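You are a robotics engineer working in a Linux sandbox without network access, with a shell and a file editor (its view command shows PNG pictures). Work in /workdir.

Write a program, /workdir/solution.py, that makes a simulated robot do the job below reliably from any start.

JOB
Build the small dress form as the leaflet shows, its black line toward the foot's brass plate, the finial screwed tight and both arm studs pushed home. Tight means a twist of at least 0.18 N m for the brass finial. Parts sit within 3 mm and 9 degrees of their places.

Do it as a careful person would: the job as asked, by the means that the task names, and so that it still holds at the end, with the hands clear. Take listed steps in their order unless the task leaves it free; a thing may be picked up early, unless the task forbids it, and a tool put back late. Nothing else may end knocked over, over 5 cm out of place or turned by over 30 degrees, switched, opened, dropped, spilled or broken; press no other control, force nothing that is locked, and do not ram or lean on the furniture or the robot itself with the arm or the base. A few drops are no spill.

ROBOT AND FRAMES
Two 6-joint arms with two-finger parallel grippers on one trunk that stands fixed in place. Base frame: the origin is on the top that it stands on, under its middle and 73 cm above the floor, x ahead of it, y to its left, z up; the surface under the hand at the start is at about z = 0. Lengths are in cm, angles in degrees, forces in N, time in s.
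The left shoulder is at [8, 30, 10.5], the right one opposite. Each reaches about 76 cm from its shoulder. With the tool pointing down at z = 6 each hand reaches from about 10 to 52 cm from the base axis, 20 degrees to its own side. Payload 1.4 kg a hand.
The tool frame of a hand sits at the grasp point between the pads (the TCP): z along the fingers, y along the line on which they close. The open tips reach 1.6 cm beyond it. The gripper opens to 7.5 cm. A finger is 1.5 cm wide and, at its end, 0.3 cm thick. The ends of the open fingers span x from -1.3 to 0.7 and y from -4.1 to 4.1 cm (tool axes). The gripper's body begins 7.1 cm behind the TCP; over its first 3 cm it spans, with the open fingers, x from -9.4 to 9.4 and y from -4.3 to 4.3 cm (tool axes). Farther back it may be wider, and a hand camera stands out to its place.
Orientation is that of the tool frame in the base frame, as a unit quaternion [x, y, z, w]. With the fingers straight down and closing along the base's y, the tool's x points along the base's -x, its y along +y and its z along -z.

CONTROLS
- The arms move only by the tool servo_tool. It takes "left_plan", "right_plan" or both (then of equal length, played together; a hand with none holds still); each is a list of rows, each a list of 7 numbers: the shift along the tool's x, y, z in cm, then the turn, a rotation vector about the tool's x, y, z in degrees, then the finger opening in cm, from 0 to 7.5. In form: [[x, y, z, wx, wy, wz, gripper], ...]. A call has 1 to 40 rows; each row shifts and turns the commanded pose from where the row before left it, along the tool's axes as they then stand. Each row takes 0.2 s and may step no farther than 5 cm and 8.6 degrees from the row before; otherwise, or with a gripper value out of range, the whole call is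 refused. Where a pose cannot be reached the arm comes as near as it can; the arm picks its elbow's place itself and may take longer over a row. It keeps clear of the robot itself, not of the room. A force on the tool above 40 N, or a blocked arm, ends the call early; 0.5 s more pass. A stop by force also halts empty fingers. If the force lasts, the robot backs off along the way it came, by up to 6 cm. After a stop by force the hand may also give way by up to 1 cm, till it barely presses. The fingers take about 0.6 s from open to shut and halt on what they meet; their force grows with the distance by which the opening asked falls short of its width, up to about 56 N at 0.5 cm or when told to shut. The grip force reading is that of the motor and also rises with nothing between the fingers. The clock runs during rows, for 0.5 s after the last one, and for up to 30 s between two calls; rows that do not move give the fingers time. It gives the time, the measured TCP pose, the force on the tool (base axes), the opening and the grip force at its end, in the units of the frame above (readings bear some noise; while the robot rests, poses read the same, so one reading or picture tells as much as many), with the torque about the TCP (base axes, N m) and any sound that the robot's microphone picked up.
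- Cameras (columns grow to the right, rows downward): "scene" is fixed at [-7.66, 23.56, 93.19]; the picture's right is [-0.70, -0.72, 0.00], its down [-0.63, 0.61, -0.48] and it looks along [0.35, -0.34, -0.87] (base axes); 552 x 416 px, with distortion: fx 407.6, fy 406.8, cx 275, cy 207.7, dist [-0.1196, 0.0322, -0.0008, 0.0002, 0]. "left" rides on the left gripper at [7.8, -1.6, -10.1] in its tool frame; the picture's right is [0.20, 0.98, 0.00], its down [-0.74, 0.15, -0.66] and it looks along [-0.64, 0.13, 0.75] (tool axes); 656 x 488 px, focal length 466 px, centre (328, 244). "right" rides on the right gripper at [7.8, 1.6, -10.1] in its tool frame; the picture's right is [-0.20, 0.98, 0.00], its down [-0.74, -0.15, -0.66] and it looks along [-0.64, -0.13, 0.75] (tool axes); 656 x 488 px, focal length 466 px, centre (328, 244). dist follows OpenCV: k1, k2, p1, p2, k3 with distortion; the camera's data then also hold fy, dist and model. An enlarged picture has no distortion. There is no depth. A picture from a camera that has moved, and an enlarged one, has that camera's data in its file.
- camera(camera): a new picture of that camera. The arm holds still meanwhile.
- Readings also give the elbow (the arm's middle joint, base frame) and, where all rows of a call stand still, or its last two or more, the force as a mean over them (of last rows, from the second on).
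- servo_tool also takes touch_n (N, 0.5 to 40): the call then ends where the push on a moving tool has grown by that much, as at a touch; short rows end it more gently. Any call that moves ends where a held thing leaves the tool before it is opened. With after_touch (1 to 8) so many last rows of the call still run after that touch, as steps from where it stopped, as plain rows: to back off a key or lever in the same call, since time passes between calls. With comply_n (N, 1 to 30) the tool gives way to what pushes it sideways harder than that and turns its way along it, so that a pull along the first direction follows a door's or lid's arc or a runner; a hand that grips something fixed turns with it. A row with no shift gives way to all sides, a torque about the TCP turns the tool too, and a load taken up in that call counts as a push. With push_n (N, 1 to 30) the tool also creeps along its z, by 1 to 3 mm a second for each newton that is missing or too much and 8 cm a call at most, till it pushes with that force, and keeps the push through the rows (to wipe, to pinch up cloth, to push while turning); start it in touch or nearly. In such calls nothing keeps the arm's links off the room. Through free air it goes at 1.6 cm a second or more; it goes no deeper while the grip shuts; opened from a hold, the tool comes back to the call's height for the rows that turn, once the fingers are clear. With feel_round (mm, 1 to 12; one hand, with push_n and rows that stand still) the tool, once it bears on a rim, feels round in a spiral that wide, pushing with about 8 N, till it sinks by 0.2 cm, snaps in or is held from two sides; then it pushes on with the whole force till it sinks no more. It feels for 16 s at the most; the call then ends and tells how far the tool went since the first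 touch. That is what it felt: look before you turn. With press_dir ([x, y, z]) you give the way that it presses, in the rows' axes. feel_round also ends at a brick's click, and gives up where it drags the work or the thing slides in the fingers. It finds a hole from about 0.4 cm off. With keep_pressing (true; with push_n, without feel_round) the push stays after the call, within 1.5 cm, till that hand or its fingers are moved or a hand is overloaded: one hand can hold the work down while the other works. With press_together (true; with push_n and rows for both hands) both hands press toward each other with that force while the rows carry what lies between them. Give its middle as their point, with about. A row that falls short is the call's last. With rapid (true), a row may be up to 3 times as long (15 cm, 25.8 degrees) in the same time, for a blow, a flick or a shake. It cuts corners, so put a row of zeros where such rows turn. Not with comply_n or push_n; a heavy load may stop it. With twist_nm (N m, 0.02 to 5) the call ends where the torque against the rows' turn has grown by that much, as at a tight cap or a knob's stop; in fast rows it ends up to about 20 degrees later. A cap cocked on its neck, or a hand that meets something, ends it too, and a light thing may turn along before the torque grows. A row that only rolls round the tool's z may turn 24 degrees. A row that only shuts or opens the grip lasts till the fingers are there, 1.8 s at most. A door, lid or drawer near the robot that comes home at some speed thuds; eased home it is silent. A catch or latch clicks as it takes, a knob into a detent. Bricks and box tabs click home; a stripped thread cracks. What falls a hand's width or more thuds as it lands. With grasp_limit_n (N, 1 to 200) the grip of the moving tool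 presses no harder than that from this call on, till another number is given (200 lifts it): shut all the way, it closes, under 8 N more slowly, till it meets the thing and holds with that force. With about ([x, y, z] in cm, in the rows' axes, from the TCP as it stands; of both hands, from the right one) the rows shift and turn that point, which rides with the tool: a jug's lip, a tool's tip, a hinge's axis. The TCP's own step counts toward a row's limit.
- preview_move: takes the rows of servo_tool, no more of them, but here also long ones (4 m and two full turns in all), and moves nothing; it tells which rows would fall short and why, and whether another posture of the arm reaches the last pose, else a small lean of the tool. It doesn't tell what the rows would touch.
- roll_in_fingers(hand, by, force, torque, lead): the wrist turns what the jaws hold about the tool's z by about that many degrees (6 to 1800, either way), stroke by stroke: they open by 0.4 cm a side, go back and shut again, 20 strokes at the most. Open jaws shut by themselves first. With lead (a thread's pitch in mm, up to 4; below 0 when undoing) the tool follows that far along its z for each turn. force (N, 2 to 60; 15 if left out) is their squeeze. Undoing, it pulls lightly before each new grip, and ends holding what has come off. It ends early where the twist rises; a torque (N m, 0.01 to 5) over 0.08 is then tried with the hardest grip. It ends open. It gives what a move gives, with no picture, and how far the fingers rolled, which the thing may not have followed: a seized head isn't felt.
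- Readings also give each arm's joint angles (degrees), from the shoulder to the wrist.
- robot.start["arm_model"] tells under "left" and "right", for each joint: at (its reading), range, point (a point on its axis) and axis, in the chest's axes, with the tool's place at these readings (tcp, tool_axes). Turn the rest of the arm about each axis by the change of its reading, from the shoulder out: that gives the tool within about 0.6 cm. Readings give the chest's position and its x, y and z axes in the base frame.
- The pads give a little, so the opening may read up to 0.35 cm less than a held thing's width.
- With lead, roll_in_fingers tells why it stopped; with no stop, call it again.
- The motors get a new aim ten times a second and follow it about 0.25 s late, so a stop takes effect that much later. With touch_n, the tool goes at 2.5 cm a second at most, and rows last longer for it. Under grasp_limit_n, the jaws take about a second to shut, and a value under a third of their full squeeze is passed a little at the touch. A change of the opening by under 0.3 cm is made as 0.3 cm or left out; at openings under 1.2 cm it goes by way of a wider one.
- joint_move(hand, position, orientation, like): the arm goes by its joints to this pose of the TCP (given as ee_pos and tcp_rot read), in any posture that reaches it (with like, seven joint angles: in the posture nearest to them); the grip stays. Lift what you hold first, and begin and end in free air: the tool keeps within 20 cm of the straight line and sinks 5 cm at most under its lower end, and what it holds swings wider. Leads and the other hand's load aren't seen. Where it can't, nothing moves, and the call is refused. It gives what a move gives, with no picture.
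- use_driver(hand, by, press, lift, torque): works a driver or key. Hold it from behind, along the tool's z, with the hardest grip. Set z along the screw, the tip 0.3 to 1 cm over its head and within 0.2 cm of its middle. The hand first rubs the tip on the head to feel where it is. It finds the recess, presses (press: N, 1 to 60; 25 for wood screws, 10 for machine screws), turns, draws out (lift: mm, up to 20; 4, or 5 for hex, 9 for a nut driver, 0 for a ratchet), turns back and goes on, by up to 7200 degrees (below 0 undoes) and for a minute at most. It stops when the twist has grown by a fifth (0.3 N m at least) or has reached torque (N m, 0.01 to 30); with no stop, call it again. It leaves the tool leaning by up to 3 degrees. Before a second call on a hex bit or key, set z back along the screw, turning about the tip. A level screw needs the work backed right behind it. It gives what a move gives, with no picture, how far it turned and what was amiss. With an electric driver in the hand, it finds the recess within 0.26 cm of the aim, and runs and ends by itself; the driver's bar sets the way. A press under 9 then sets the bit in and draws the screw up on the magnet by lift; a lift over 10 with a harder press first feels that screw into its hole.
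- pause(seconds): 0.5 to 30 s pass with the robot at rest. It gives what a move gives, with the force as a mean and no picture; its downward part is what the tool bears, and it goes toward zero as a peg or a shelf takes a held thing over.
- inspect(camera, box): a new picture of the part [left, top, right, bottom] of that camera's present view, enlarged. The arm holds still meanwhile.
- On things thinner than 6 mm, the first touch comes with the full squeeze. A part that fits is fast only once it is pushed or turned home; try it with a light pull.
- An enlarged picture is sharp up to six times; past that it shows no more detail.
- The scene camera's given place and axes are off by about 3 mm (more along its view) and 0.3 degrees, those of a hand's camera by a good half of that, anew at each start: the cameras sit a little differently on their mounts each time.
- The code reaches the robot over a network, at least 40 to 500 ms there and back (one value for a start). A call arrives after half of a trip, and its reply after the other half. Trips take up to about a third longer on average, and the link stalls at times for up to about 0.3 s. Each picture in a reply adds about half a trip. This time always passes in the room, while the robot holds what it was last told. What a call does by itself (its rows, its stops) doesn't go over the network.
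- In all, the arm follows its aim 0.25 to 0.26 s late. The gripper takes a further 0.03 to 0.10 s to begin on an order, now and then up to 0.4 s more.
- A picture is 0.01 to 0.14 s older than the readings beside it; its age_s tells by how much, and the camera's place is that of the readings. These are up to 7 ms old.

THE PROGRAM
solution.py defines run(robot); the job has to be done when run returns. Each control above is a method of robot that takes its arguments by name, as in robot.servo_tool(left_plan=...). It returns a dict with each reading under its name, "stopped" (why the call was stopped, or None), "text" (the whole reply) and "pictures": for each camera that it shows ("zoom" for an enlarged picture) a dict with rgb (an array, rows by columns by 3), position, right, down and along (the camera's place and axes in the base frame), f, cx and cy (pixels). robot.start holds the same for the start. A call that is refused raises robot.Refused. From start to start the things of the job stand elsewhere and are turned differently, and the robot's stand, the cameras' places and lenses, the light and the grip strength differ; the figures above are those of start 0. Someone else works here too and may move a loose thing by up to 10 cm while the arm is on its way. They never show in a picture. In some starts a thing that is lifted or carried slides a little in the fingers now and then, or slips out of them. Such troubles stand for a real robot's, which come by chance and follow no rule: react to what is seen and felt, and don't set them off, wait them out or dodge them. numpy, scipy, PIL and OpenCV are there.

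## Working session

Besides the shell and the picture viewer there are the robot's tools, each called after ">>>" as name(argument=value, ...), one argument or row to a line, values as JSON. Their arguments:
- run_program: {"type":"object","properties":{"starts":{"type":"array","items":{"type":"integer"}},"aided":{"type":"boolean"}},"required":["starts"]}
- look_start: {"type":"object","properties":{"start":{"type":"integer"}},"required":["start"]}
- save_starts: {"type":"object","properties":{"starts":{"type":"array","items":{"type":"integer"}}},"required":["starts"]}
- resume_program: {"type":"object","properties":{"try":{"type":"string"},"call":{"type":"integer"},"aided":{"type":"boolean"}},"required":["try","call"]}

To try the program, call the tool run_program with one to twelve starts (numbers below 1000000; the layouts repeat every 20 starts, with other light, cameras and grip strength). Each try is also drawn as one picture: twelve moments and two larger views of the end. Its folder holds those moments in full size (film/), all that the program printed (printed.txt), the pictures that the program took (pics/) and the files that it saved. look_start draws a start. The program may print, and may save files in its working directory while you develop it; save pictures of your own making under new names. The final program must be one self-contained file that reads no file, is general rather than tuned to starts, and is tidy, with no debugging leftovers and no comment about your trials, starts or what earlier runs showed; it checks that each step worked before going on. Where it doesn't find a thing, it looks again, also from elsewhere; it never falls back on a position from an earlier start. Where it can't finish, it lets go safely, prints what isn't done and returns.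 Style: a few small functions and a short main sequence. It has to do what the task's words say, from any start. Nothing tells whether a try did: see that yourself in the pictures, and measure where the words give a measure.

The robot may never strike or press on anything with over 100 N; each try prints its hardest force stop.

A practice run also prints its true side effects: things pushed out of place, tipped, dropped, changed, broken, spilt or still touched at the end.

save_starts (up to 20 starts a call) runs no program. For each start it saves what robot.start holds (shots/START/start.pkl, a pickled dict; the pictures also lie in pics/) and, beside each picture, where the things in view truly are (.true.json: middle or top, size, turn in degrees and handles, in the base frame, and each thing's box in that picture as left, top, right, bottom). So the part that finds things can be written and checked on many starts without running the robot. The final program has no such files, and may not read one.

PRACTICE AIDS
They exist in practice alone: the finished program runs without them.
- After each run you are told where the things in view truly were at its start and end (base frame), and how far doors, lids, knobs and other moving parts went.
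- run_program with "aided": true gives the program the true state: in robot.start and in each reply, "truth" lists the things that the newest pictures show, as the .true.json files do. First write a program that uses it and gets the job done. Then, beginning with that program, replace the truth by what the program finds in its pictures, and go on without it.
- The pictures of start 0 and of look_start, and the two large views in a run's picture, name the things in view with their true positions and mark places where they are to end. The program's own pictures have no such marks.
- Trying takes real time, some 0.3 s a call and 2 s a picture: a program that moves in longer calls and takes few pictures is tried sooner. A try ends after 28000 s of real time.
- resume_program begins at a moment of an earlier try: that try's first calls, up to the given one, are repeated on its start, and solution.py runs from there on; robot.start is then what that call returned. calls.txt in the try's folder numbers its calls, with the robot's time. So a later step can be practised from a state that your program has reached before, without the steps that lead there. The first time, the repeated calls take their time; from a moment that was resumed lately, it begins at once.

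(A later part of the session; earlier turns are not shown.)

>>> run_program(
  starts=[240,241,242,243,244,245,246,247,248,249,250,251],
)

```text
start 240: the program ran to its end; ended at 3321 s after 2293 calls; force stops 0; side effects: none; picture: runs/066_start240/film.png
truly, at the start (base frame, cm): black foot middle [30.9, -14.8, 1.7], turned -86.0 degrees; column middle [44.6, -30.4, 13.5], turned -88.0 degrees; turned stem middle [32.9, 1.0, 1.9], turned -143.0 degrees; hem plate middle [18.3, 0.6, 0.4], turned 5.0 degrees; hip section middle [43.9, -0.6, 1.8], turned -45.0 degrees; waist section middle [49.5, -47.7, 1.6], turned 113.0 degrees; rib section middle [15.9, -17.2, 1.0], turned 27.0 degrees; bust section middle [12.7, 15.7, 1.3], turned -77.0 degrees; shoulder section middle [28.2, 21.3, 1.7], turned -120.0 degrees; neck section middle [47.9, -18.8, 0.9], turned 86.0 degrees; neck plate middle [34.4, -46.6, 0.4], turned -144.0 degrees; arm stud middle [37.7, -28.7, 4.0], turned 92.0 degrees; arm stud middle [37.9, -32.4, 4.0], turned 92.0 degrees; dress form leaflet middle [62.0, -1.0, 13.3], turned -93.0 degrees; parts holder middle [41.6, -30.5, 2.5], turned -88.0 degrees
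truly, at the end (base frame, cm): black foot middle [27.1, -0.5, 1.7], turned -102.0 degrees; turned stem middle [27.0, -0.5, 5.7], turned -158.0 degrees; hem plate middle [27.1, -0.5, 8.0], turned 77.0 degrees; hip section middle [27.3, -0.6, 10.1], turned -103.0 degrees; waist section middle [27.1, -0.5, 13.5], turned -102.0 degrees; rib section middle [26.9, -0.5, 16.1], turned -104.0 degrees; bust section middle [26.7, -0.4, 18.4], turned -104.0 degrees; shoulder section middle [26.9, -0.5, 21.4], turned -103.0 degrees; neck section middle [27.1, -0.5, 24.0], turned 157.0 degrees; neck plate middle [27.1, -0.5, 25.2], turned -120.0 degrees; arm stud middle [27.9, 3.2, 21.0], turned 167.0 degrees; arm stud middle [26.2, -4.2, 21.0], turned -13.0 degrees; brass finial middle [27.1, -0.5, 27.0], turned 21.0 degrees; parts holder middle [41.9, -30.3, 2.5], turned -89.0 degrees
Done: find the parts.
Mishap: right arm: stopped in row 9 (right hand): the held thing left the tool; the commanded pose is now the measured one.
Done: place the foot.
Done: set the column.
Done: thread the stem.
Done: thread the hem plate.
Done: thread the hip.
Done: thread the waist.
Done: thread the rib.
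Done: thread the bust.
Done: thread the shoulder.
Done: thread the neck.
Done: thread the neck plate.
Done: start the finial.
Done: tighten the finial.
Done: push stud 1 home.
Done: push stud 2 home.
Done: leave the holder at its place.
Done: stand the form upright.
The dress form is built.

start 241: the program ran to its end; ended at 3187 s after 2190 calls; force stops 0; side effects: none; picture: runs/066_start241/film.png
truly, at the start (base frame, cm): black foot middle [23.5, -0.2, 1.7], turned 37.0 degrees; column middle [36.8, -18.4, 13.5], turned -94.0 degrees; turned stem middle [18.8, -41.2, 1.9], turned 47.0 degrees; hem plate middle [25.4, 28.4, 0.4], turned -61.0 degrees; hip section middle [39.5, 23.0, 1.8], turned 55.0 degrees; waist section middle [40.6, -46.6, 1.6], turned -55.0 degrees; rib section middle [38.4, -2.7, 1.0], turned -101.0 degrees; bust section middle [24.9, 40.4, 1.3], turned -142.0 degrees; shoulder section middle [44.8, 7.7, 1.7], turned -112.0 degrees; neck section middle [30.3, -33.5, 0.9], turned -107.0 degrees; neck plate middle [64.5, -34.4, 0.4], turned -150.0 degrees; arm stud middle [30.1, -16.1, 4.0], turned 86.0 degrees; brass finial middle [17.9, -20.4, 1.4], turned 10.0 degrees; parts holder middle [33.8, -18.2, 2.5], turned -94.0 degrees; dress form leaflet middle [64.0, -4.1, 13.3], turned -89.0 degrees
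truly, at the end (base frame, cm): black foot middle [19.6, 1.9, 1.7], turned 104.0 degrees; turned stem middle [19.6, 1.9, 5.7], turned 131.0 degrees; hem plate middle [19.6, 1.9, 8.0], turned -76.0 degrees; hip section middle [19.4, 1.8, 10.2], turned 103.0 degrees; waist section middle [19.6, 1.9, 13.6], turned 103.0 degrees; rib section middle [19.8, 1.9, 16.2], turned 103.0 degrees; bust section middle [20.0, 1.9, 18.4], turned 103.0 degrees; shoulder section middle [19.8, 1.9, 21.4], turned 103.0 degrees; neck section middle [19.7, 1.9, 24.0], turned -79.0 degrees; neck plate middle [19.7, 1.9, 25.2], turned -69.0 degrees; arm stud middle [18.8, 5.5, 21.0], turned 13.0 degrees; arm stud middle [20.5, -1.9, 21.0], turned 13.0 degrees; brass finial middle [19.6, 1.9, 27.0], turned -47.0 degrees
Done: find the parts.
Done: place the foot.
Done: set the column.
Done: thread the stem.
Done: thread the hem plate.
Done: thread the hip.
Done: thread the waist.
Done: thread the rib.
Done: thread the bust.
Mishap: left arm: stopped in row 9 (left hand): the held thing left the tool; the commanded pose is now the measured one.
Done: thread the shoulder.
Done: thread the neck.
Done: thread the neck plate.
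Done: start the finial.
Done: tighten the finial.
Done: push stud 1 home.
Done: push stud 2 home.
Done: leave the holder at its place.
Done: stand the form upright.
The dress form is built.

start 242: the program ran to its end; ended at 1302 s after 709 calls; force stops 1, the hardest at 40 N; side effects: none; picture: runs/066_start242/film.png
truly, at the start (base frame, cm): black foot middle [34.3, -14.5, 1.7], turned -91.0 degrees; column middle [46.5, -36.8, 13.5], turned -109.0 degrees; turned stem middle [23.0, -18.7, 1.9], turned -11.0 degrees; hem plate middle [21.3, 5.2, 0.4], turned -163.0 degrees; hip section middle [47.5, 20.8, 1.8], turned 103.0 degrees; waist section middle [11.0, -48.3, 1.6], turned 57.0 degrees; rib section middle [21.0, -4.6, 1.0], turned -20.0 degrees; bust section middle [31.3, 13.1, 1.3], turned 84.0 degrees; shoulder section middle [33.9, 1.8, 1.7], turned 15.0 degrees; neck section middle [32.4, -50.8, 0.9], turned 29.0 degrees; neck plate middle [23.1, -28.4, 0.4], turned 140.0 degrees; arm stud middle [40.7, -32.8, 4.0], turned 71.0 degrees; arm stud middle [39.5, -36.4, 4.0], turned 71.0 degrees; brass finial middle [43.5, -47.2, 1.4], turned -173.0 degrees; parts holder middle [43.7, -35.8, 2.5], turned -109.0 degrees; dress form leaflet middle [63.6, -15.7, 13.3], turned -91.0 degrees
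truly, at the end (base frame, cm): black foot middle [33.6, -10.0, 1.7], turned -123.0 degrees; column middle [44.1, -24.7, 3.2], turned 6.0 degrees; turned stem middle [41.8, -31.3, 4.6], turned -38.0 degrees; hem plate middle [42.6, -29.1, 4.2], turned -171.0 degrees; hip section middle [47.5, 20.8, 1.8], turned 103.0 degrees; waist section middle [11.0, -48.3, 1.6], turned 57.0 degrees; rib section middle [21.0, -4.6, 1.0], turned -20.0 degrees; bust section middle [31.3, 13.1, 1.3], turned 84.0 degrees; shoulder section middle [33.9, 1.8, 1.7], turned 15.0 degrees; neck section middle [32.4, -50.8, 0.9], turned 29.0 degrees; neck plate middle [23.1, -28.4, 0.4], turned 140.0 degrees; arm stud middle [42.1, -38.2, 4.0], turned 20.0 degrees; brass finial middle [43.5, -47.2, 1.4], turned -173.0 degrees; parts holder middle [46.3, -37.5, 2.5], turned -107.0 degrees
Done: find the parts.
Done: place the foot.
Done: set the column.
Done: thread the stem.
Mishap: right arm: stopped in row 8 (right hand): the held thing left the tool; the commanded pose is now the measured one.
Mishap: right arm: stopped in row 1 (right hand): the force on the tool passed its limit at 40 N (the readings are from after the stop); the commanded pose is now the measured one.
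Mishap: the hem plate is not where it was.
Mishap: cannot find the hem plate.
Mishap: the hem plate is not where it was.
Mishap: cannot find the hem plate.
Stopped: cannot find the hem plate. Not done: thread the hem plate, thread the hip, thread the waist, thread the rib, thread the bust, thread the shoulder, thread the neck, thread the neck plate, start the finial, tighten the finial, push stud 1 home, push stud 2 home, leave the holder at its place, stand the form upright.

start 243: the program ran to its end; ended at 3114 s after 2542 calls; force stops 0; side effects: none; picture: runs/066_start243/film.png
truly, at the start (base frame, cm): black foot middle [36.0, 11.1, 1.7], turned -177.0 degrees; column middle [46.7, -5.7, 13.5], turned -88.0 degrees; turned stem middle [10.0, -1.5, 1.9], turned 114.0 degrees; hem plate middle [15.6, 21.6, 0.4], turned -102.0 degrees; hip section middle [27.5, 43.6, 1.8], turned 77.0 degrees; waist section middle [40.1, -20.1, 1.6], turned -34.0 degrees; rib section middle [41.7, 26.4, 1.0], turned 43.0 degrees; shoulder section middle [42.4, 50.9, 1.7], turned -34.0 degrees; neck section middle [46.1, 11.9, 0.9], turned 178.0 degrees; neck plate middle [15.9, 3.2, 0.4], turned -87.0 degrees; arm stud middle [39.8, -4.1, 4.0], turned 92.0 degrees; arm stud middle [40.0, -7.8, 4.0], turned 92.0 degrees; brass finial middle [34.0, -3.7, 1.4], turned 16.0 degrees; dress form leaflet middle [62.5, 21.1, 13.3], turned -94.0 degrees; parts holder middle [43.7, -5.8, 2.5], turned -88.0 degrees
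truly, at the end (base frame, cm): black foot middle [19.8, 1.5, 1.7], turned 102.0 degrees; turned stem middle [19.7, 1.5, 5.7], turned 49.0 degrees; hem plate middle [19.7, 1.5, 8.0], turned -79.0 degrees; hip section middle [19.5, 1.4, 10.1], turned 101.0 degrees; waist section middle [19.7, 1.5, 13.5], turned 103.0 degrees; rib section middle [19.9, 1.5, 16.1], turned 103.0 degrees; bust section middle [20.1, 1.6, 18.4], turned 103.0 degrees; shoulder section middle [19.9, 1.5, 21.4], turned 103.0 degrees; neck section middle [19.8, 1.5, 24.0], turned -154.0 degrees; neck plate middle [19.8, 1.4, 25.2], turned -76.0 degrees; arm stud middle [18.9, 5.1, 21.0], turned -167.0 degrees; arm stud middle [20.6, -2.3, 21.0], turned 13.0 degrees; brass finial middle [19.7, 1.5, 27.0], turned -56.0 degrees
Done: find the parts.
Done: place the foot.
Done: set the column.
Done: thread the stem.
Done: thread the hem plate.
Done: thread the hip.
Done: thread the waist.
Done: thread the rib.
Done: thread the bust.
Mishap: left arm: stopped in row 8 (left hand): the held thing left the tool; the commanded pose is now the measured one.
Done: thread the shoulder.
Done: thread the neck.
Done: thread the neck plate.
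Done: start the finial.
Done: tighten the finial.
Mishap: stud 1 is held the wrong way for its hole.
Mishap: the stud 1 is not where it was.
Mishap: no way to take the stud 1.
Mishap: no way to take the stud 1.
Done: push stud 1 home.
Done: push stud 2 home.
Done: leave the holder at its place.
Done: stand the form upright.
The dress form is built.

start 244: the program ran to its end; ended at 3573 s after 2338 calls; force stops 0; side effects: none; picture: runs/066_start244/film.png
truly, at the start (base frame, cm): black foot middle [32.3, -12.3, 1.7], turned 0.0 degrees; column middle [40.6, -32.2, 13.5], turned -104.0 degrees; turned stem middle [23.6, -38.2, 1.9], turned 118.0 degrees; hem plate middle [14.4, -2.0, 0.4], turned -63.0 degrees; hip section middle [46.9, 5.4, 1.8], turned 61.0 degrees; waist section middle [43.5, -47.4, 1.6], turned -129.0 degrees; rib section middle [47.0, -11.5, 1.0], turned 152.0 degrees; bust section middle [27.8, 2.1, 1.3], turned 160.0 degrees; shoulder section middle [35.5, 11.7, 1.7], turned -5.0 degrees; neck section middle [58.6, -45.5, 0.9], turned 167.0 degrees; arm stud middle [34.4, -28.7, 4.0], turned 76.0 degrees; arm stud middle [33.5, -32.4, 4.0], turned 76.0 degrees; brass finial middle [51.7, -32.1, 1.4], turned -81.0 degrees; parts holder middle [37.6, -31.5, 2.5], turned -104.0 degrees; dress form leaflet middle [64.4, -7.7, 13.3], turned -90.0 degrees
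truly, at the end (base frame, cm): black foot middle [28.6, -1.9, 1.7], turned -73.0 degrees; column middle [28.6, -1.9, 14.1], turned -72.0 degrees; turned stem middle [28.6, -1.9, 5.7], turned 34.0 degrees; hem plate middle [28.6, -1.9, 8.0], turned -71.0 degrees; hip section middle [28.8, -1.8, 10.1], turned -71.0 degrees; waist section middle [28.7, -1.9, 13.5], turned -72.0 degrees; rib section middle [28.4, -2.0, 16.1], turned -73.0 degrees; bust section middle [28.2, -2.1, 18.4], turned -73.0 degrees; shoulder section middle [28.4, -2.0, 21.4], turned -73.0 degrees; neck section middle [28.5, -1.8, 24.0], turned -135.0 degrees; neck plate middle [28.6, -1.8, 25.2], turned -137.0 degrees; arm stud middle [27.4, 1.7, 21.0], turned -163.0 degrees; brass finial middle [28.6, -1.9, 27.0], turned -46.0 degrees; parts holder middle [38.1, -31.3, 2.5], turned -107.0 degrees
Done: find the parts.
Done: place the foot.
Done: set the column.
Done: thread the stem.
Done: thread the hem plate.
Done: thread the hip.
Done: thread the waist.
Done: thread the rib.
Done: thread the bust.
Done: thread the shoulder.
Done: thread the neck.
Done: thread the neck plate.
Done: start the finial.
Done: tighten the finial.
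Done: push stud 1 home.
Mishap: the stud 2 is not where it was.
Done: push stud 2 home.
Done: leave the holder at its place.
Done: stand the form upright.
The dress form is built.

start 245: the program ran to its end; ended at 3014 s after 2339 calls; force stops 0; side effects: none; picture: runs/066_start245/film.png
truly, at the start (base frame, cm): black foot middle [24.7, 0.1, 1.7], turned 162.0 degrees; turned stem middle [29.0, -31.7, 1.9], turned -159.0 degrees; hem plate middle [32.5, 20.7, 0.4], turned 53.0 degrees; hip section middle [47.5, 38.6, 1.8], turned -56.0 degrees; waist section middle [43.4, -29.4, 1.6], turned -1.0 degrees; rib section middle [16.2, 14.5, 1.0], turned 43.0 degrees; bust section middle [44.4, 25.3, 1.3], turned -170.0 degrees; shoulder section middle [23.8, 35.7, 1.7], turned 167.0 degrees; neck section middle [10.3, -0.6, 0.9], turned 43.0 degrees; neck plate middle [25.9, -41.4, 0.4], turned 64.0 degrees; arm stud middle [29.2, -16.4, 4.0], turned 99.0 degrees; brass finial middle [39.6, -39.4, 1.4], turned 172.0 degrees; parts holder middle [33.3, -17.6, 2.5], turned -80.0 degrees; dress form leaflet middle [63.1, 1.9, 13.3], turned -93.0 degrees
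truly, at the end (base frame, cm): black foot middle [25.5, 2.5, 1.7], turned 81.0 degrees; turned stem middle [25.5, 2.5, 5.7], turned -116.0 degrees; hem plate middle [25.5, 2.5, 8.0], turned -99.0 degrees; hip section middle [25.3, 2.5, 10.1], turned 79.0 degrees; waist section middle [25.5, 2.5, 13.5], turned 81.0 degrees; rib section middle [25.7, 2.4, 16.1], turned 82.0 degrees; bust section middle [25.9, 2.4, 18.4], turned 81.0 degrees; shoulder section middle [25.6, 2.4, 21.4], turned 81.0 degrees; neck section middle [25.6, 2.4, 24.0], turned -24.0 degrees; neck plate middle [25.6, 2.4, 25.2], turned 94.0 degrees; arm stud middle [26.0, 6.2, 21.0], turned -9.0 degrees; arm stud middle [24.9, -1.3, 21.0], turned -9.0 degrees; brass finial middle [25.5, 2.4, 27.0], turned 130.0 degrees
Done: find the parts.
Done: place the foot.
Done: set the column.
Done: thread the stem.
Done: thread the hem plate.
Done: thread the hip.
Done: thread the waist.
Done: thread the rib.
Done: thread the bust.
Done: thread the shoulder.
Done: thread the neck.
Done: thread the neck plate.
Done: start the finial.
Done: tighten the finial.
Done: push stud 1 home.
Mishap: the stud 2 is not where it was.
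Done: push stud 2 home.
Done: leave the holder at its place.
Done: stand the form upright.
The dress form is built.

start 246: the program ran to its end; ended at 3376 s after 2611 calls; force stops 0; side effects: none; picture: runs/066_start246/film.png
truly, at the start (base frame, cm): black foot middle [33.3, 13.4, 1.7], turned -73.0 degrees; column middle [32.0, -12.0, 13.5], turned -90.0 degrees; turned stem middle [35.8, 0.0, 1.9], turned 169.0 degrees; hem plate middle [10.8, 11.1, 0.4], turned -137.0 degrees; hip section middle [51.5, 43.2, 1.8], turned 142.0 degrees; waist section middle [14.2, -14.1, 1.6], turned 105.0 degrees; rib section middle [47.7, 13.3, 1.0], turned -12.0 degrees; bust section middle [18.0, 22.6, 1.3], turned -52.0 degrees; shoulder section middle [28.3, 36.4, 1.7], turned -163.0 degrees; neck section middle [41.8, -17.4, 0.9], turned -55.0 degrees; neck plate middle [33.2, -31.9, 0.4], turned 100.0 degrees; arm stud middle [25.1, -10.1, 4.0], turned 90.0 degrees; arm stud middle [25.2, -13.9, 4.0], turned 90.0 degrees; brass finial middle [41.4, -2.7, 1.4], turned 65.0 degrees; parts holder middle [29.0, -12.0, 2.5], turned -90.0 degrees; dress form leaflet middle [63.5, 10.7, 13.3], turned -91.0 degrees
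truly, at the end (base frame, cm): black foot middle [20.1, 2.6, 1.7], turned -92.0 degrees; turned stem middle [20.1, 2.7, 5.7], turned 152.0 degrees; hem plate middle [20.1, 2.7, 8.0], turned -92.0 degrees; hip section middle [20.3, 2.6, 10.2], turned -93.0 degrees; waist section middle [20.2, 2.6, 13.5], turned -93.0 degrees; rib section middle [19.9, 2.6, 16.1], turned -93.0 degrees; bust section middle [19.7, 2.7, 18.4], turned -95.0 degrees; shoulder section middle [19.9, 2.6, 21.4], turned -95.0 degrees; neck section middle [20.1, 2.6, 24.0], turned -48.0 degrees; neck plate middle [20.1, 2.6, 25.2], turned 108.0 degrees; arm stud middle [20.7, 7.3, 20.9], turned 150.0 degrees; arm stud middle [21.8, -5.0, 1.2], turned -156.0 degrees; brass finial middle [20.1, 2.6, 27.0], turned 7.0 degrees
Done: find the parts.
Done: place the foot.
Done: set the column.
Done: thread the stem.
Done: thread the hem plate.
Done: thread the hip.
Done: thread the waist.
Done: thread the rib.
Done: thread the bust.
Done: thread the shoulder.
Done: thread the neck.
Done: thread the neck plate.
Done: start the finial.
Done: tighten the finial.
Mishap: cannot see how far stud 1 is in.
Mishap: cannot see how far stud 1 is in.
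Mishap: cannot see how far stud 1 is in.
Done: push stud 1 home.
Mishap: the stud 1 is not where it was.
Done: push stud 2 home.
Done: leave the holder at its place.
Done: stand the form upright.
The dress form is built.

start 247: the program ran to its end; ended at 3084 s after 2481 calls; force stops 0; side effects: none; picture: runs/066_start247/film.png
truly, at the start (base frame, cm): black foot middle [35.1, 9.3, 1.7], turned 178.0 degrees; column middle [42.1, -4.9, 13.5], turned -85.0 degrees; turned stem middle [33.4, 29.1, 1.9], turned -134.0 degrees; hem plate middle [4.2, 15.2, 0.4], turned 164.0 degrees; hip section middle [22.2, 18.7, 1.8], turned -98.0 degrees; waist section middle [19.0, -29.3, 1.6], turned 149.0 degrees; rib section middle [23.4, -1.2, 1.0], turned -87.0 degrees; bust section middle [24.7, 40.5, 1.3], turned 33.0 degrees; shoulder section middle [35.9, 37.7, 1.7], turned 48.0 degrees; neck section middle [33.3, -17.8, 0.9], turned 18.0 degrees; neck plate middle [26.2, -11.6, 0.4], turned -130.0 degrees; arm stud middle [35.2, -3.7, 4.0], turned 95.0 degrees; arm stud middle [35.5, -7.4, 4.0], turned 95.0 degrees; brass finial middle [49.6, -18.7, 1.4], turned 76.0 degrees; parts holder middle [39.1, -5.2, 2.5], turned -85.0 degrees; dress form leaflet middle [59.1, 9.4, 13.3], turned -91.0 degrees
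truly, at the end (base frame, cm): black foot middle [19.1, 3.9, 1.7], turned 91.0 degrees; hem plate middle [19.1, 3.9, 8.0], turned 95.0 degrees; hip section middle [18.9, 3.9, 10.1], turned 90.0 degrees; waist section middle [19.1, 3.9, 13.5], turned 90.0 degrees; rib section middle [19.3, 3.9, 16.1], turned 90.0 degrees; bust section middle [19.5, 3.9, 18.4], turned 90.0 degrees; shoulder section middle [19.2, 3.9, 21.4], turned 90.0 degrees; neck section middle [19.1, 4.0, 24.0], turned -75.0 degrees; neck plate middle [19.1, 4.0, 25.2], turned 166.0 degrees; arm stud middle [19.1, 7.7, 21.0], turned -179.0 degrees; arm stud middle [19.1, 0.1, 21.0], turned 2.0 degrees; brass finial middle [19.1, 3.9, 27.0], turned 161.0 degrees
Done: find the parts.
Done: place the foot.
Done: set the column.
Done: thread the stem.
Done: thread the hem plate.
Done: thread the hip.
Mishap: the right arm cannot go that way.
Done: thread the waist.
Done: thread the rib.
Done: thread the bust.
Done: thread the shoulder.
Done: thread the neck.
Done: thread the neck plate.
Done: start the finial.
Done: tighten the finial.
Done: push stud 1 home.
Done: push stud 2 home.
Done: leave the holder at its place.
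Done: stand the form upright.
The dress form is built.

start 248: the program ran to its end; ended at 2639 s after 2160 calls; force stops 0; side effects: none; picture: runs/066_start248/film.png
truly, at the start (base frame, cm): black foot middle [33.1, -7.3, 1.7], turned -172.0 degrees; column middle [44.6, -33.4, 13.5], turned -107.0 degrees; turned stem middle [55.2, -42.0, 1.9], turned -67.0 degrees; hem plate middle [47.8, 21.7, 0.4], turned -115.0 degrees; hip section middle [35.3, 27.5, 1.8], turned 89.0 degrees; waist section middle [22.8, -49.6, 1.6], turned 20.0 degrees; rib section middle [16.5, -4.2, 1.0], turned 124.0 degrees; bust section middle [13.9, 17.3, 1.3], turned -91.0 degrees; shoulder section middle [32.4, 14.9, 1.7], turned 107.0 degrees; neck section middle [39.1, -20.1, 0.9], turned -27.0 degrees; neck plate middle [44.5, -52.2, 0.4], turned -15.0 degrees; arm stud middle [38.6, -29.6, 4.0], turned 73.0 degrees; arm stud middle [37.5, -33.2, 4.0], turned 73.0 degrees; parts holder middle [41.7, -32.5, 2.5], turned -107.0 degrees; dress form leaflet middle [63.6, -12.7, 13.3], turned -91.0 degrees
truly, at the end (base frame, cm): black foot middle [28.3, -2.0, 1.7], turned 103.0 degrees; column middle [28.3, -2.0, 14.1], turned -76.0 degrees; turned stem middle [28.3, -2.0, 5.7], turned 4.0 degrees; hem plate middle [28.3, -2.0, 8.0], turned 102.0 degrees; hip section middle [28.1, -2.0, 10.1], turned 102.0 degrees; waist section middle [28.2, -2.0, 13.5], turned 102.0 degrees; rib section middle [28.5, -1.9, 16.1], turned 103.0 degrees; bust section middle [28.7, -1.9, 18.4], turned 102.0 degrees; shoulder section middle [28.4, -2.0, 21.4], turned 102.0 degrees; neck section middle [28.2, -1.9, 24.0], turned -51.0 degrees; neck plate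 middle [28.2, -2.0, 25.2], turned 25.0 degrees; arm stud middle [27.5, 1.7, 21.0], turned -168.0 degrees; brass finial middle [28.3, -2.0, 27.0], turned 134.0 degrees; parts holder middle [42.2, -32.6, 2.5], turned -108.0 degrees
Done: find the parts.
Done: place the foot.
Done: set the column.
Done: thread the stem.
Done: thread the hem plate.
Done: thread the hip.
Done: thread the waist.
Done: thread the rib.
Done: thread the bust.
Done: thread the shoulder.
Done: thread the neck.
Done: thread the neck plate.
Done: start the finial.
Done: tighten the finial.
Done: push stud 1 home.
Mishap: the stud 2 is not where it was.
Done: push stud 2 home.
Done: leave the holder at its place.
Done: stand the form upright.
The dress form is built.

start 249: the simulator could not run this start; take another

start 250: the program ran to its end; ended at 3237 s after 2744 calls; force stops 1, the hardest at 41 N; side effects: none; picture: runs/066_start250/film.png
truly, at the start (base frame, cm): black foot middle [44.3, 10.8, 1.7], turned -153.0 degrees; column middle [29.0, -5.0, 13.5], turned -135.0 degrees; turned stem middle [8.6, 4.7, 1.9], turned -72.0 degrees; hem plate middle [33.1, 23.3, 0.4], turned 47.0 degrees; hip section middle [42.4, 33.3, 1.8], turned -53.0 degrees; waist section middle [17.8, -11.5, 1.6], turned 42.0 degrees; rib section middle [24.8, 13.7, 1.0], turned -18.0 degrees; bust section middle [30.1, 51.4, 1.3], turned -95.0 degrees; shoulder section middle [60.3, 21.2, 1.7], turned -22.0 degrees; neck section middle [39.0, -2.6, 0.9], turned 108.0 degrees; neck plate middle [16.3, 1.2, 0.4], turned -1.0 degrees; arm stud middle [25.5, 1.2, 4.0], turned 45.0 degrees; arm stud middle [22.9, -1.5, 4.0], turned 45.0 degrees; brass finial middle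 [31.7, -21.3, 1.4], turned -42.0 degrees; parts holder middle [26.9, -2.8, 2.5], turned -135.0 degrees; dress form leaflet middle [58.9, -3.6, 13.3], turned -136.0 degrees
truly, at the end (base frame, cm): black foot middle [33.4, 16.3, 1.7], turned 122.0 degrees; turned stem middle [33.4, 16.3, 5.7], turned 8.0 degrees; hem plate middle [33.4, 16.3, 8.0], turned -56.0 degrees; hip section middle [33.2, 16.2, 10.2], turned 122.0 degrees; waist section middle [33.3, 16.2, 13.6], turned 123.0 degrees; rib section middle [33.5, 16.4, 16.1], turned 122.0 degrees; bust section middle [33.7, 16.5, 18.4], turned 122.0 degrees; shoulder section middle [33.5, 16.3, 21.4], turned 123.0 degrees; neck section middle [33.4, 16.3, 24.0], turned 72.0 degrees; neck plate middle [33.5, 16.3, 25.2], turned 92.0 degrees; arm stud middle [31.3, 19.4, 21.0], turned -148.0 degrees; arm stud middle [35.4, 13.0, 21.0], turned 32.0 degrees; brass finial middle [33.4, 16.3, 27.0], turned -82.0 degrees
Done: find the parts.
Mishap: the hem plate is not where it was.
Done: place the foot.
Done: set the column.
Done: thread the stem.
Done: thread the hem plate.
Done: thread the hip.
Done: thread the waist.
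Done: thread the rib.
Done: thread the bust.
Done: thread the shoulder.
Done: thread the neck.
Done: thread the neck plate.
Done: start the finial.
Done: tighten the finial.
Mishap: right arm: stopped in row 3 (left hand): the force on the tool passed its limit at 41 N (the readings are from after the stop); the commanded pose is now the measured one.
Done: push stud 1 home.
Done: push stud 2 home.
Done: leave the holder at its place.
Done: stand the form upright.
The dress form is built.

start 251: the program ran to its end; ended at 3160 s after 2430 calls; force stops 0; side effects: none; picture: runs/066_start251/film.png
truly, at the start (base frame, cm): black foot middle [36.5, 17.0, 1.7], turned -89.0 degrees; column middle [47.1, -5.1, 13.5], turned -98.0 degrees; turned stem middle [26.7, -25.4, 1.9], turned -101.0 degrees; hem plate middle [22.4, 17.3, 0.4], turned 108.0 degrees; hip section middle [49.2, 52.7, 1.8], turned -162.0 degrees; waist section middle [48.0, -21.8, 1.6], turned 171.0 degrees; rib section middle [19.9, 35.6, 1.0], turned 61.0 degrees; bust section middle [33.9, 40.2, 1.3], turned -23.0 degrees; shoulder section middle [46.1, 41.7, 1.7], turned 97.0 degrees; neck section middle [23.5, -13.2, 0.9], turned 89.0 degrees; neck plate middle [25.9, -3.4, 0.4], turned -57.0 degrees; arm stud middle [40.6, -2.2, 4.0], turned 82.0 degrees; arm stud middle [40.1, -5.9, 4.0], turned 82.0 degrees; brass finial middle [23.7, 6.9, 1.4], turned -129.0 degrees; dress form leaflet middle [62.6, 19.4, 13.3], turned -90.0 degrees; parts holder middle [44.1, -4.6, 2.5], turned -98.0 degrees
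truly, at the end (base frame, cm): black foot middle [20.6, -1.3, 1.7], turned -101.0 degrees; column middle [20.6, -1.3, 14.1], turned -101.0 degrees; turned stem middle [20.6, -1.2, 5.7], turned -29.0 degrees; hem plate middle [20.6, -1.3, 8.0], turned -101.0 degrees; hip section middle [20.8, -1.3, 10.1], turned -101.0 degrees; waist section middle [20.7, -1.3, 13.5], turned -101.0 degrees; rib section middle [20.4, -1.2, 16.1], turned -102.0 degrees; bust section middle [20.2, -1.2, 18.4], turned -102.0 degrees; shoulder section middle [20.4, -1.2, 21.4], turned -102.0 degrees; neck section middle [20.6, -1.3, 24.0], turned 71.0 degrees; neck plate middle [20.6, -1.3, 25.2], turned 0.0 degrees; arm stud middle [21.4, 2.4, 21.0], turned -12.0 degrees; arm stud middle [19.8, -5.0, 21.0], turned -8.0 degrees; brass finial middle [20.6, -1.3, 27.0], turned 34.0 degrees
Done: find the parts.
Mishap: the neck plate is not where it was.
Done: place the foot.
Done: set the column.
Done: thread the stem.
Done: thread the hem plate.
Done: thread the hip.
Done: thread the waist.
Done: thread the rib.
Done: thread the bust.
Done: thread the shoulder.
Done: thread the neck.
Done: thread the neck plate.
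Done: start the finial.
Done: tighten the finial.
Done: push stud 1 home.
Mishap: stud 2 is held the wrong way for its hole.
Done: push stud 2 home.
Done: leave the holder at its place.
Done: stand the form upright.
The dress form is built.
```

```bash
cd /workdir; ls runs/066_start246 runs/066_start246/pics | head -30; ls runs/066_start246/pics | wc -l; head -20 runs/066_start246/calls.txt; df -h /workdir | tail -1
```

```text
runs/066_start246:
calls.txt
film
film.png
pics
printed.txt
solution.py

runs/066_start246/pics:
000_left.json
000_left.png
000_right.json
000_right.png
000_scene.json
000_scene.png
001_scene.json
001_scene.png
002_scene.json
002_scene.png
003_scene.json
003_scene.png
004_zoom.json
004_zoom.png
005_zoom.json
005_zoom.png
006_zoom.json
006_zoom.png
007_zoom.json
007_zoom.png
008_zoom.json
632
1 0.2 s camera
2 0.5 s camera
3 1.4 s camera
4 1.7 s inspect
5 2.0 s inspect
6 2.3 s inspect
7 2.7 s inspect
8 3.0 s inspect
9 3.4 s inspect
10 3.7 s inspect
11 4.1 s inspect
12 4.5 s inspect
13 4.8 s inspect
14 5.2 s inspect
15 5.5 s inspect
16 5.9 s inspect
17 6.3 s inspect
18 6.6 s inspect
19 7.0 s inspect
20 7.3 s inspect
/dev/vda        252G   11G   72G  13% /
```

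View /workdir/runs/066_start246/film.png

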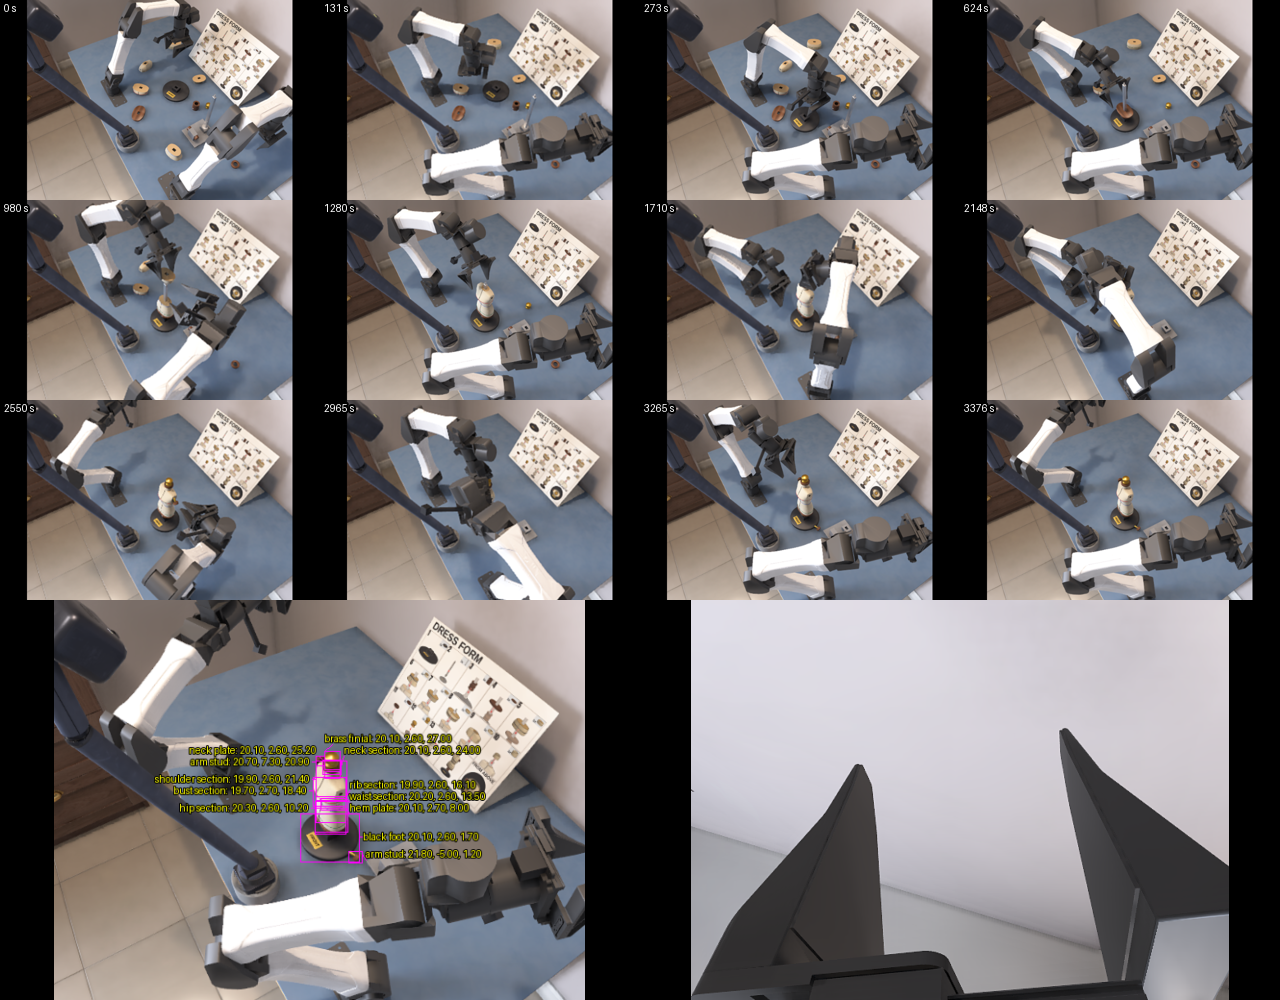

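```bash
cd /workdir && cat runs/066_start246/pics/300_*.json | head -c 900; echo; ls runs/066_start246/pics/*.png | tail -105 | xargs -n1 basename | tr '\n' ' '; cat tools/mont.py; grep -c . runs/066_start246/calls.txt; tail -5 runs/066_start246/calls.txt
```

```text
2444_left.png 2445_scene.png 2452_right.png 2455_right.png 2464_left.png 2467_left.png 246_left.png 247_scene.png 2480_right.png 2483_right.png 254_left.png 2586_left.png 2587_scene.png 2588_scene.png 2595_right.png 2600_left.png 2605_scene.png 2606_zoom.png 2607_zoom.png 2608_zoom.png 2609_zoom.png 2610_zoom.png 2611_zoom.png 2620_left.png 2623_left.png 2646_right.png 2653_left.png 2658_scene.png 2659_zoom.png 2660_zoom.png 2661_zoom.png 2662_zoom.png 2663_zoom.png 2664_zoom.png 272_left.png 280_right.png 281_left.png 315_left.png 316_scene.png 321_left.png 338_left.png 354_left.png 357_left.png 381_left.png 389_right.png 390_left.png 426_left.png 427_scene.png 430_left.png 433_left.png 450_left.png 466_left.png 469_left.png 493_left.png 500_right.png 501_left.png 540_left.png 541_scene.png 544_left.png 549_right.png 567_right.png 582_right.png 587_left.png 605_left.png 612_right.png 613_left.png 647_left.png 648_scene.png 653_right.png 658_left.png 675_left.png 683_right.png 684_left.png 711_left.png 712_scene.png 717_right.png 722_left.png 741_left.png 757_left.png 760_left.png 777_left.png 784_right.png 785_left.png 813_left.png 814_scene.png 817_left.png 820_left.png 837_left.png 852_left.png 855_left.png 873_left.png 880_right.png 881_left.png 906_left.png 907_scene.png 912_left.png 929_left.png 936_right.png 937_left.png 961_left.png 962_scene.png 969_right.png 986_right.png 995_left.png 996_right.png import sys
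from PIL import Image
def mont(files,out,cols=2,scale=1.0):
    ims=[Image.open(f).convert('RGB') if isinstance(f,str) else Image.fromarray(f) for f in files]
    ims=[i.resize((int(i.width*scale),int(i.height*scale)),Image.LANCZOS) for i in ims]
    w=max(i.width for i in ims);h=max(i.height for i in ims)
    rows=(len(ims)+cols-1)//cols
    M=Image.new('RGB',(w*cols,h*rows))
    for k,i in enumerate(ims): M.paste(i,((k%cols)*w,(k//cols)*h))
    M.save(out)
if __name__=='__main__':
    mont(sys.argv[4:],sys.argv[1],int(sys.argv[2]),float(sys.argv[3]))
2611
2607 3369.6 s joint_move
2608 3369.8 s preview_move
2609 3373.3 s servo_tool
2610 3373.5 s preview_move
2611 3375.6 s servo_toolcat: 'runs/066_start246/pics/300_*.json': No such file or directory
```

```bash
cd /workdir && cat > tools/sheet.py <<'E'
# sheet.py rundir from to [cols scale] : contact sheet of the hand pictures numbered from..to
import sys,glob,os,re
from PIL import Image,ImageDraw
d,a,b=sys.argv[1],int(sys.argv[2]),int(sys.argv[3])
cols=int(sys.argv[4]) if len(sys.argv)>4 else 7; sc=float(sys.argv[5]) if len(sys.argv)>5 else .3
kinds=sys.argv[6].split(',') if len(sys.argv)>6 else ['left','right']
fs=sorted((int(os.path.basename(f).split('_')[0]),f) for f in glob.glob(f'runs/{d}/pics/*.png'))
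fs=[(n,f) for n,f in fs if a<=n<=b and f.split('_')[-1][:-4] in kinds]
w,h=int(656*sc),int(488*sc);M=Image.new('RGB',(w*cols,h*((len(fs)+cols-1)//cols)))
for k,(n,f) in enumerate(fs):
    i=Image.open(f).convert('RGB').resize((w,h),Image.LANCZOS);D=ImageDraw.Draw(i);D.rectangle((0,0,46,11),fill='black');D.text((1,0),f'{n}{f.split("_")[-1][0]}',fill='yellow');M.paste(i,(k%cols*w,k//cols*h))
M.save('v/a.png');print(len(fs))
E
python3 tools/sheet.py 066_start246 1740 2600 9 .3
```

```text
51
```

View /workdir/v/a.png

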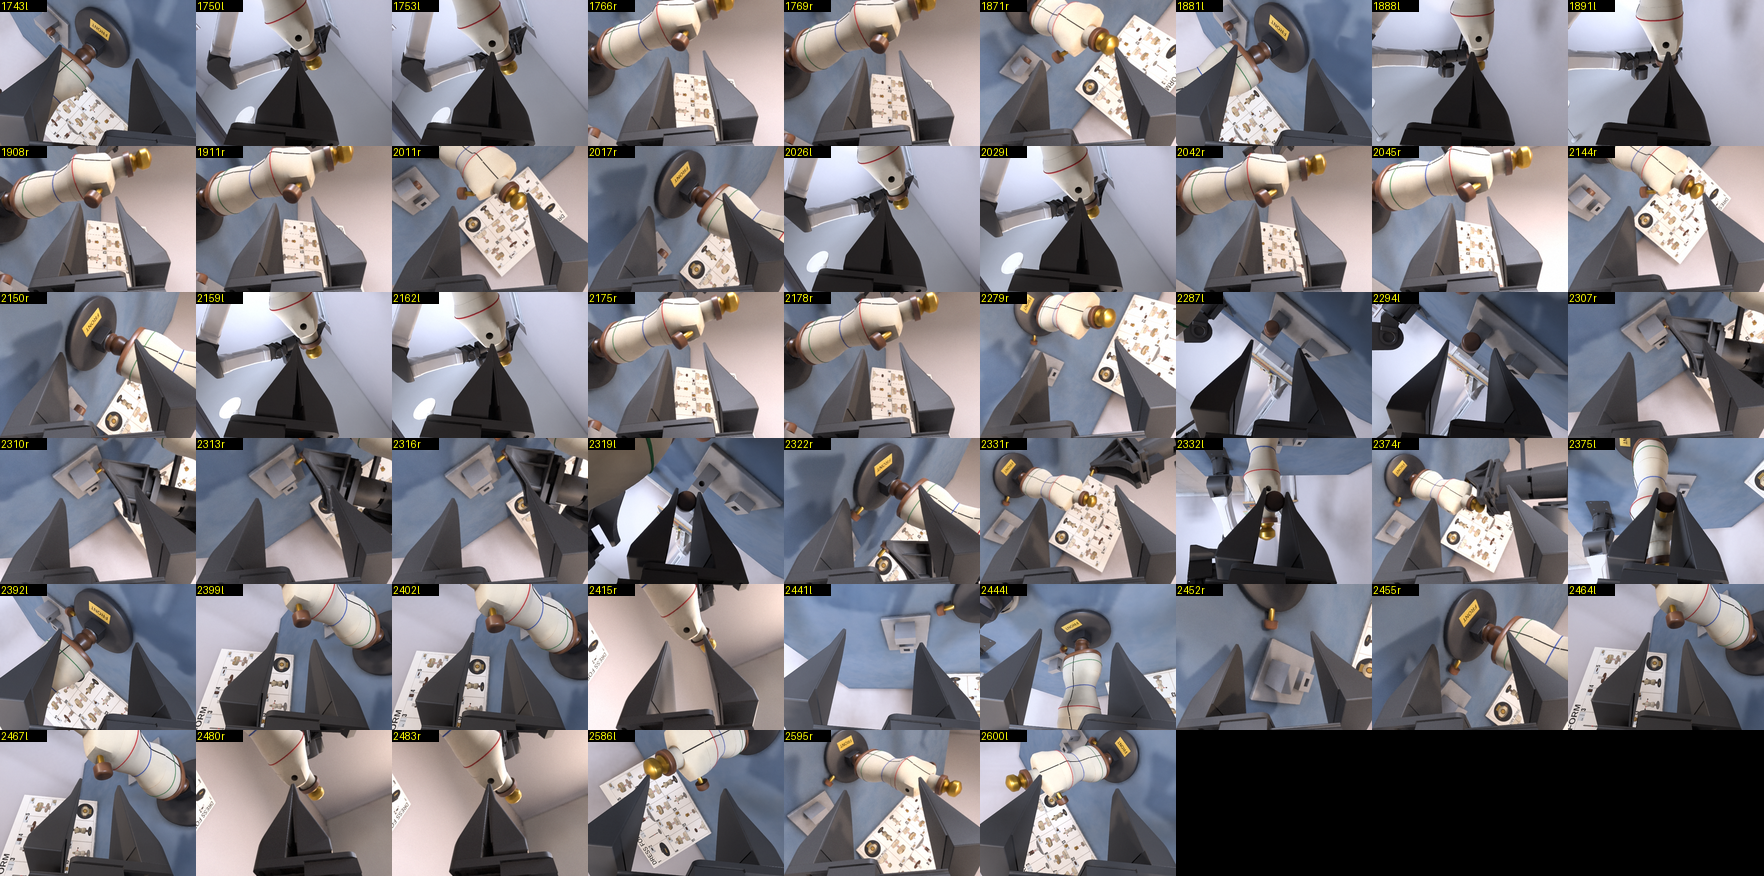

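```bash
cd /workdir/runs/066_start246/pics && ls *_left.png *_right.png | sort -n | awk -F_ '$1>1600 && $1<1745' | tr '\n' ' '; cd /workdir; python3 tools/mont.py v/a.png 3 0.9 $(for n in 1766_right 1871_right 1908_right 2011_right 2175_right 2279_right 2399_left 2464_left 2586_left; do echo runs/066_start246/pics/$n.png; done)
```

```text
1611_right.png 1614_right.png 1625_left.png 1628_left.png 1631_left.png 1634_left.png 1637_left.png 1640_left.png 1643_left.png 1650_left.png 1660_right.png 1667_right.png 1680_left.png 1683_left.png 1686_left.png 1689_left.png 1692_right.png 1695_left.png 1704_left.png 1705_right.png 1743_left.png 
```

View /workdir/v/a.png

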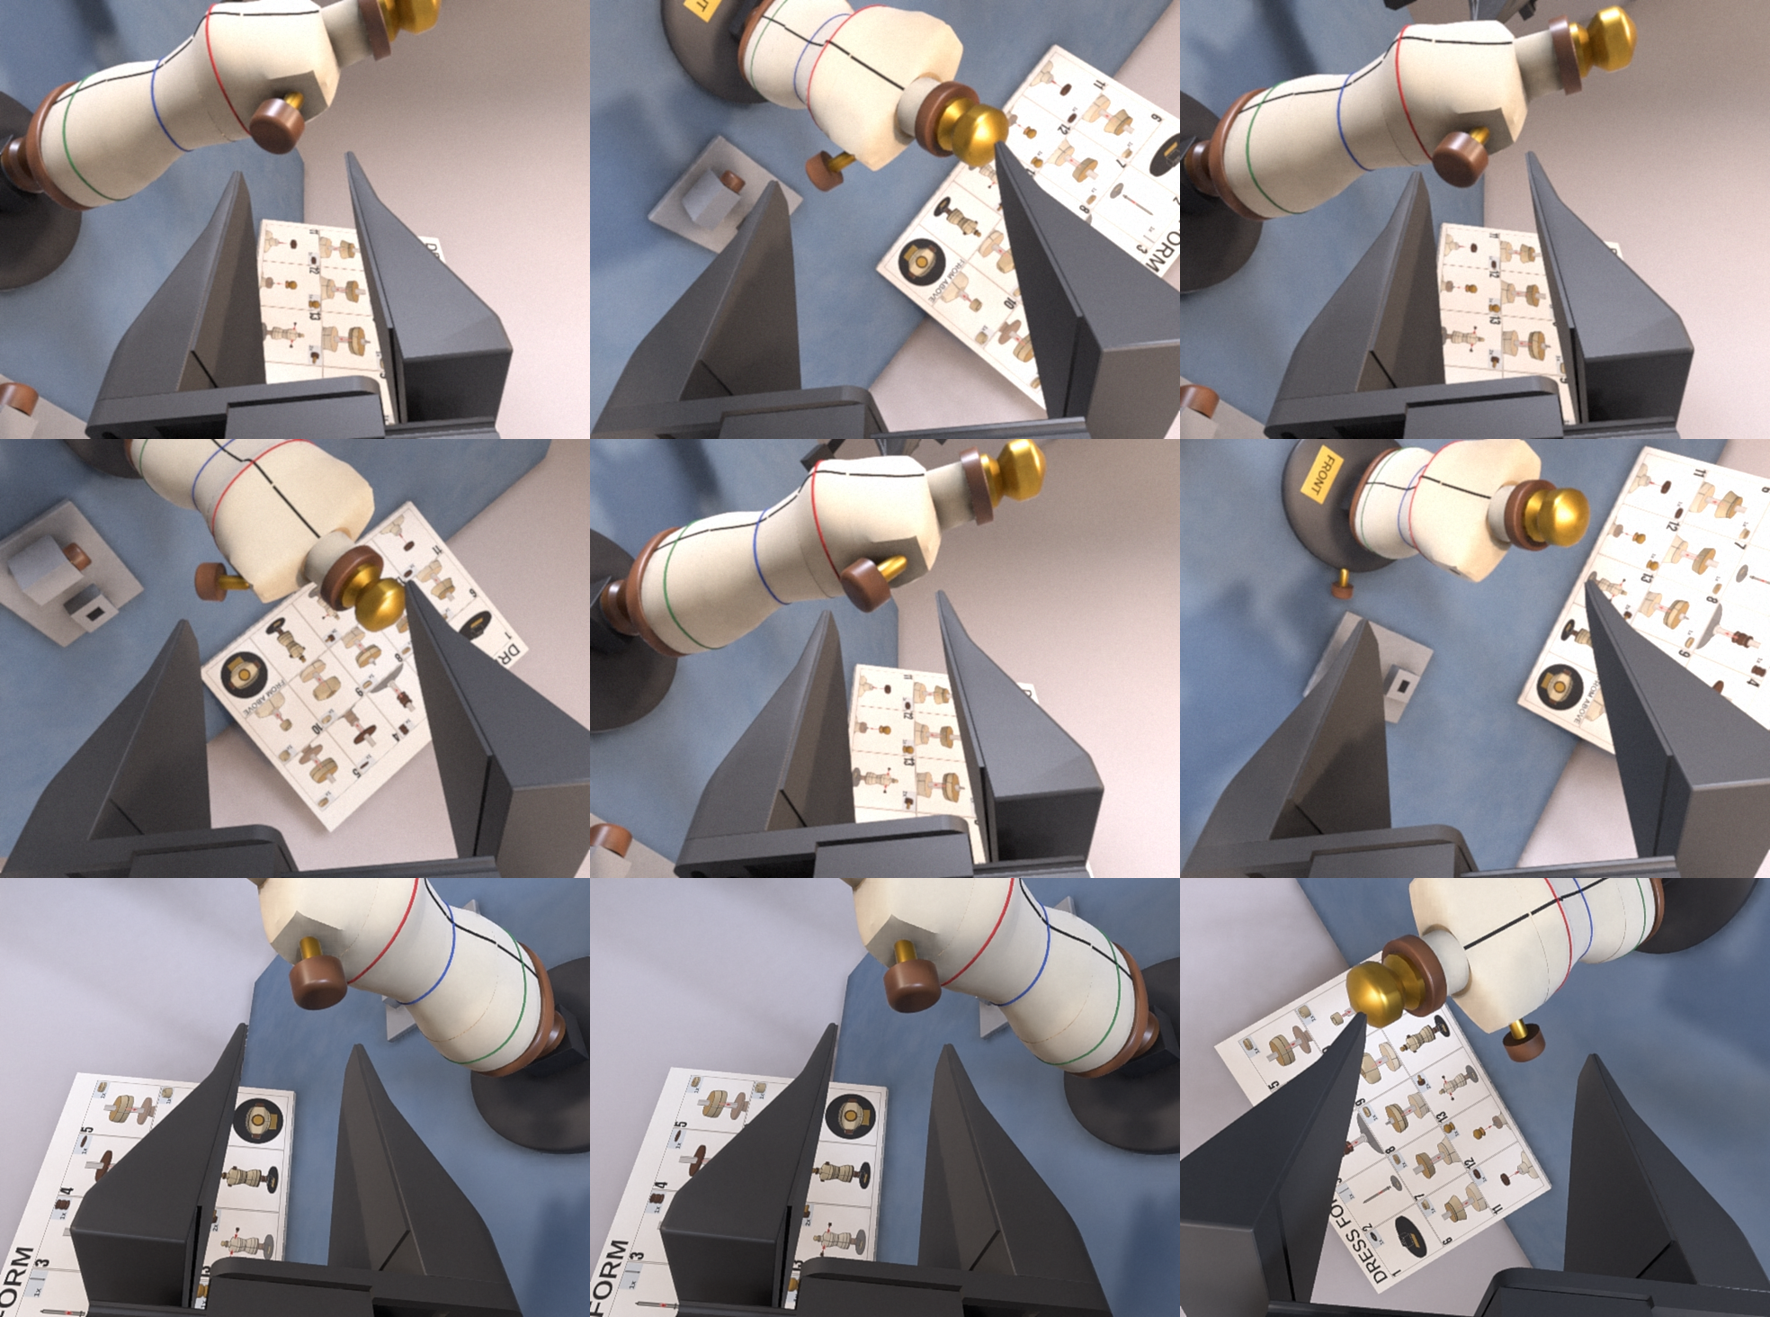

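```bash
cd /workdir && python3 tools/sheet.py 066_start242 330 560 6 .45 left,right,scene; awk '$1>=395 && $1<=470' runs/066_start242/calls.txt | grep -v preview | tr '\n' ';'
```

```text
24
395 602.4 s servo_tool;397 604.0 s servo_tool;399 606.3 s servo_tool;401 607.4 s servo_tool;403 608.5 s servo_tool;404 609.3 s joint_move;405 610.1 s joint_move;407 611.3 s servo_tool;408 612.1 s joint_move;410 614.4 s servo_tool;411 614.5 s camera;413 617.3 s servo_tool;415 618.8 s servo_tool;417 620.9 s servo_tool;419 622.1 s servo_tool;421 623.4 s servo_tool;423 624.8 s servo_tool;425 626.6 s servo_tool;426 626.7 s camera;427 627.8 s joint_move;428 628.6 s joint_move;430 630.6 s servo_tool;432 633.8 s servo_tool;433 634.0 s camera;434 634.2 s inspect;435 634.4 s inspect;436 634.5 s inspect;437 634.8 s inspect;438 634.9 s inspect;439 635.1 s inspect;441 640.5 s servo_tool;443 645.8 s servo_tool;444 645.9 s camera;446 656.9 s servo_tool;447 657.0 s camera;449 672.3 s servo_tool;451 677.2 s servo_tool;452 677.4 s camera;454 703.5 s servo_tool;456 708.8 s servo_tool;457 708.9 s camera;459 744.9 s servo_tool;461 746.9 s servo_tool;462 747.0 s camera;463 747.2 s inspect;464 747.5 s inspect;465 747.7 s inspect;466 747.9 s inspect;467 748.1 s inspect;468 748.3 s inspect;469 748.5 s inspect;470 748.8 s inspect;
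```

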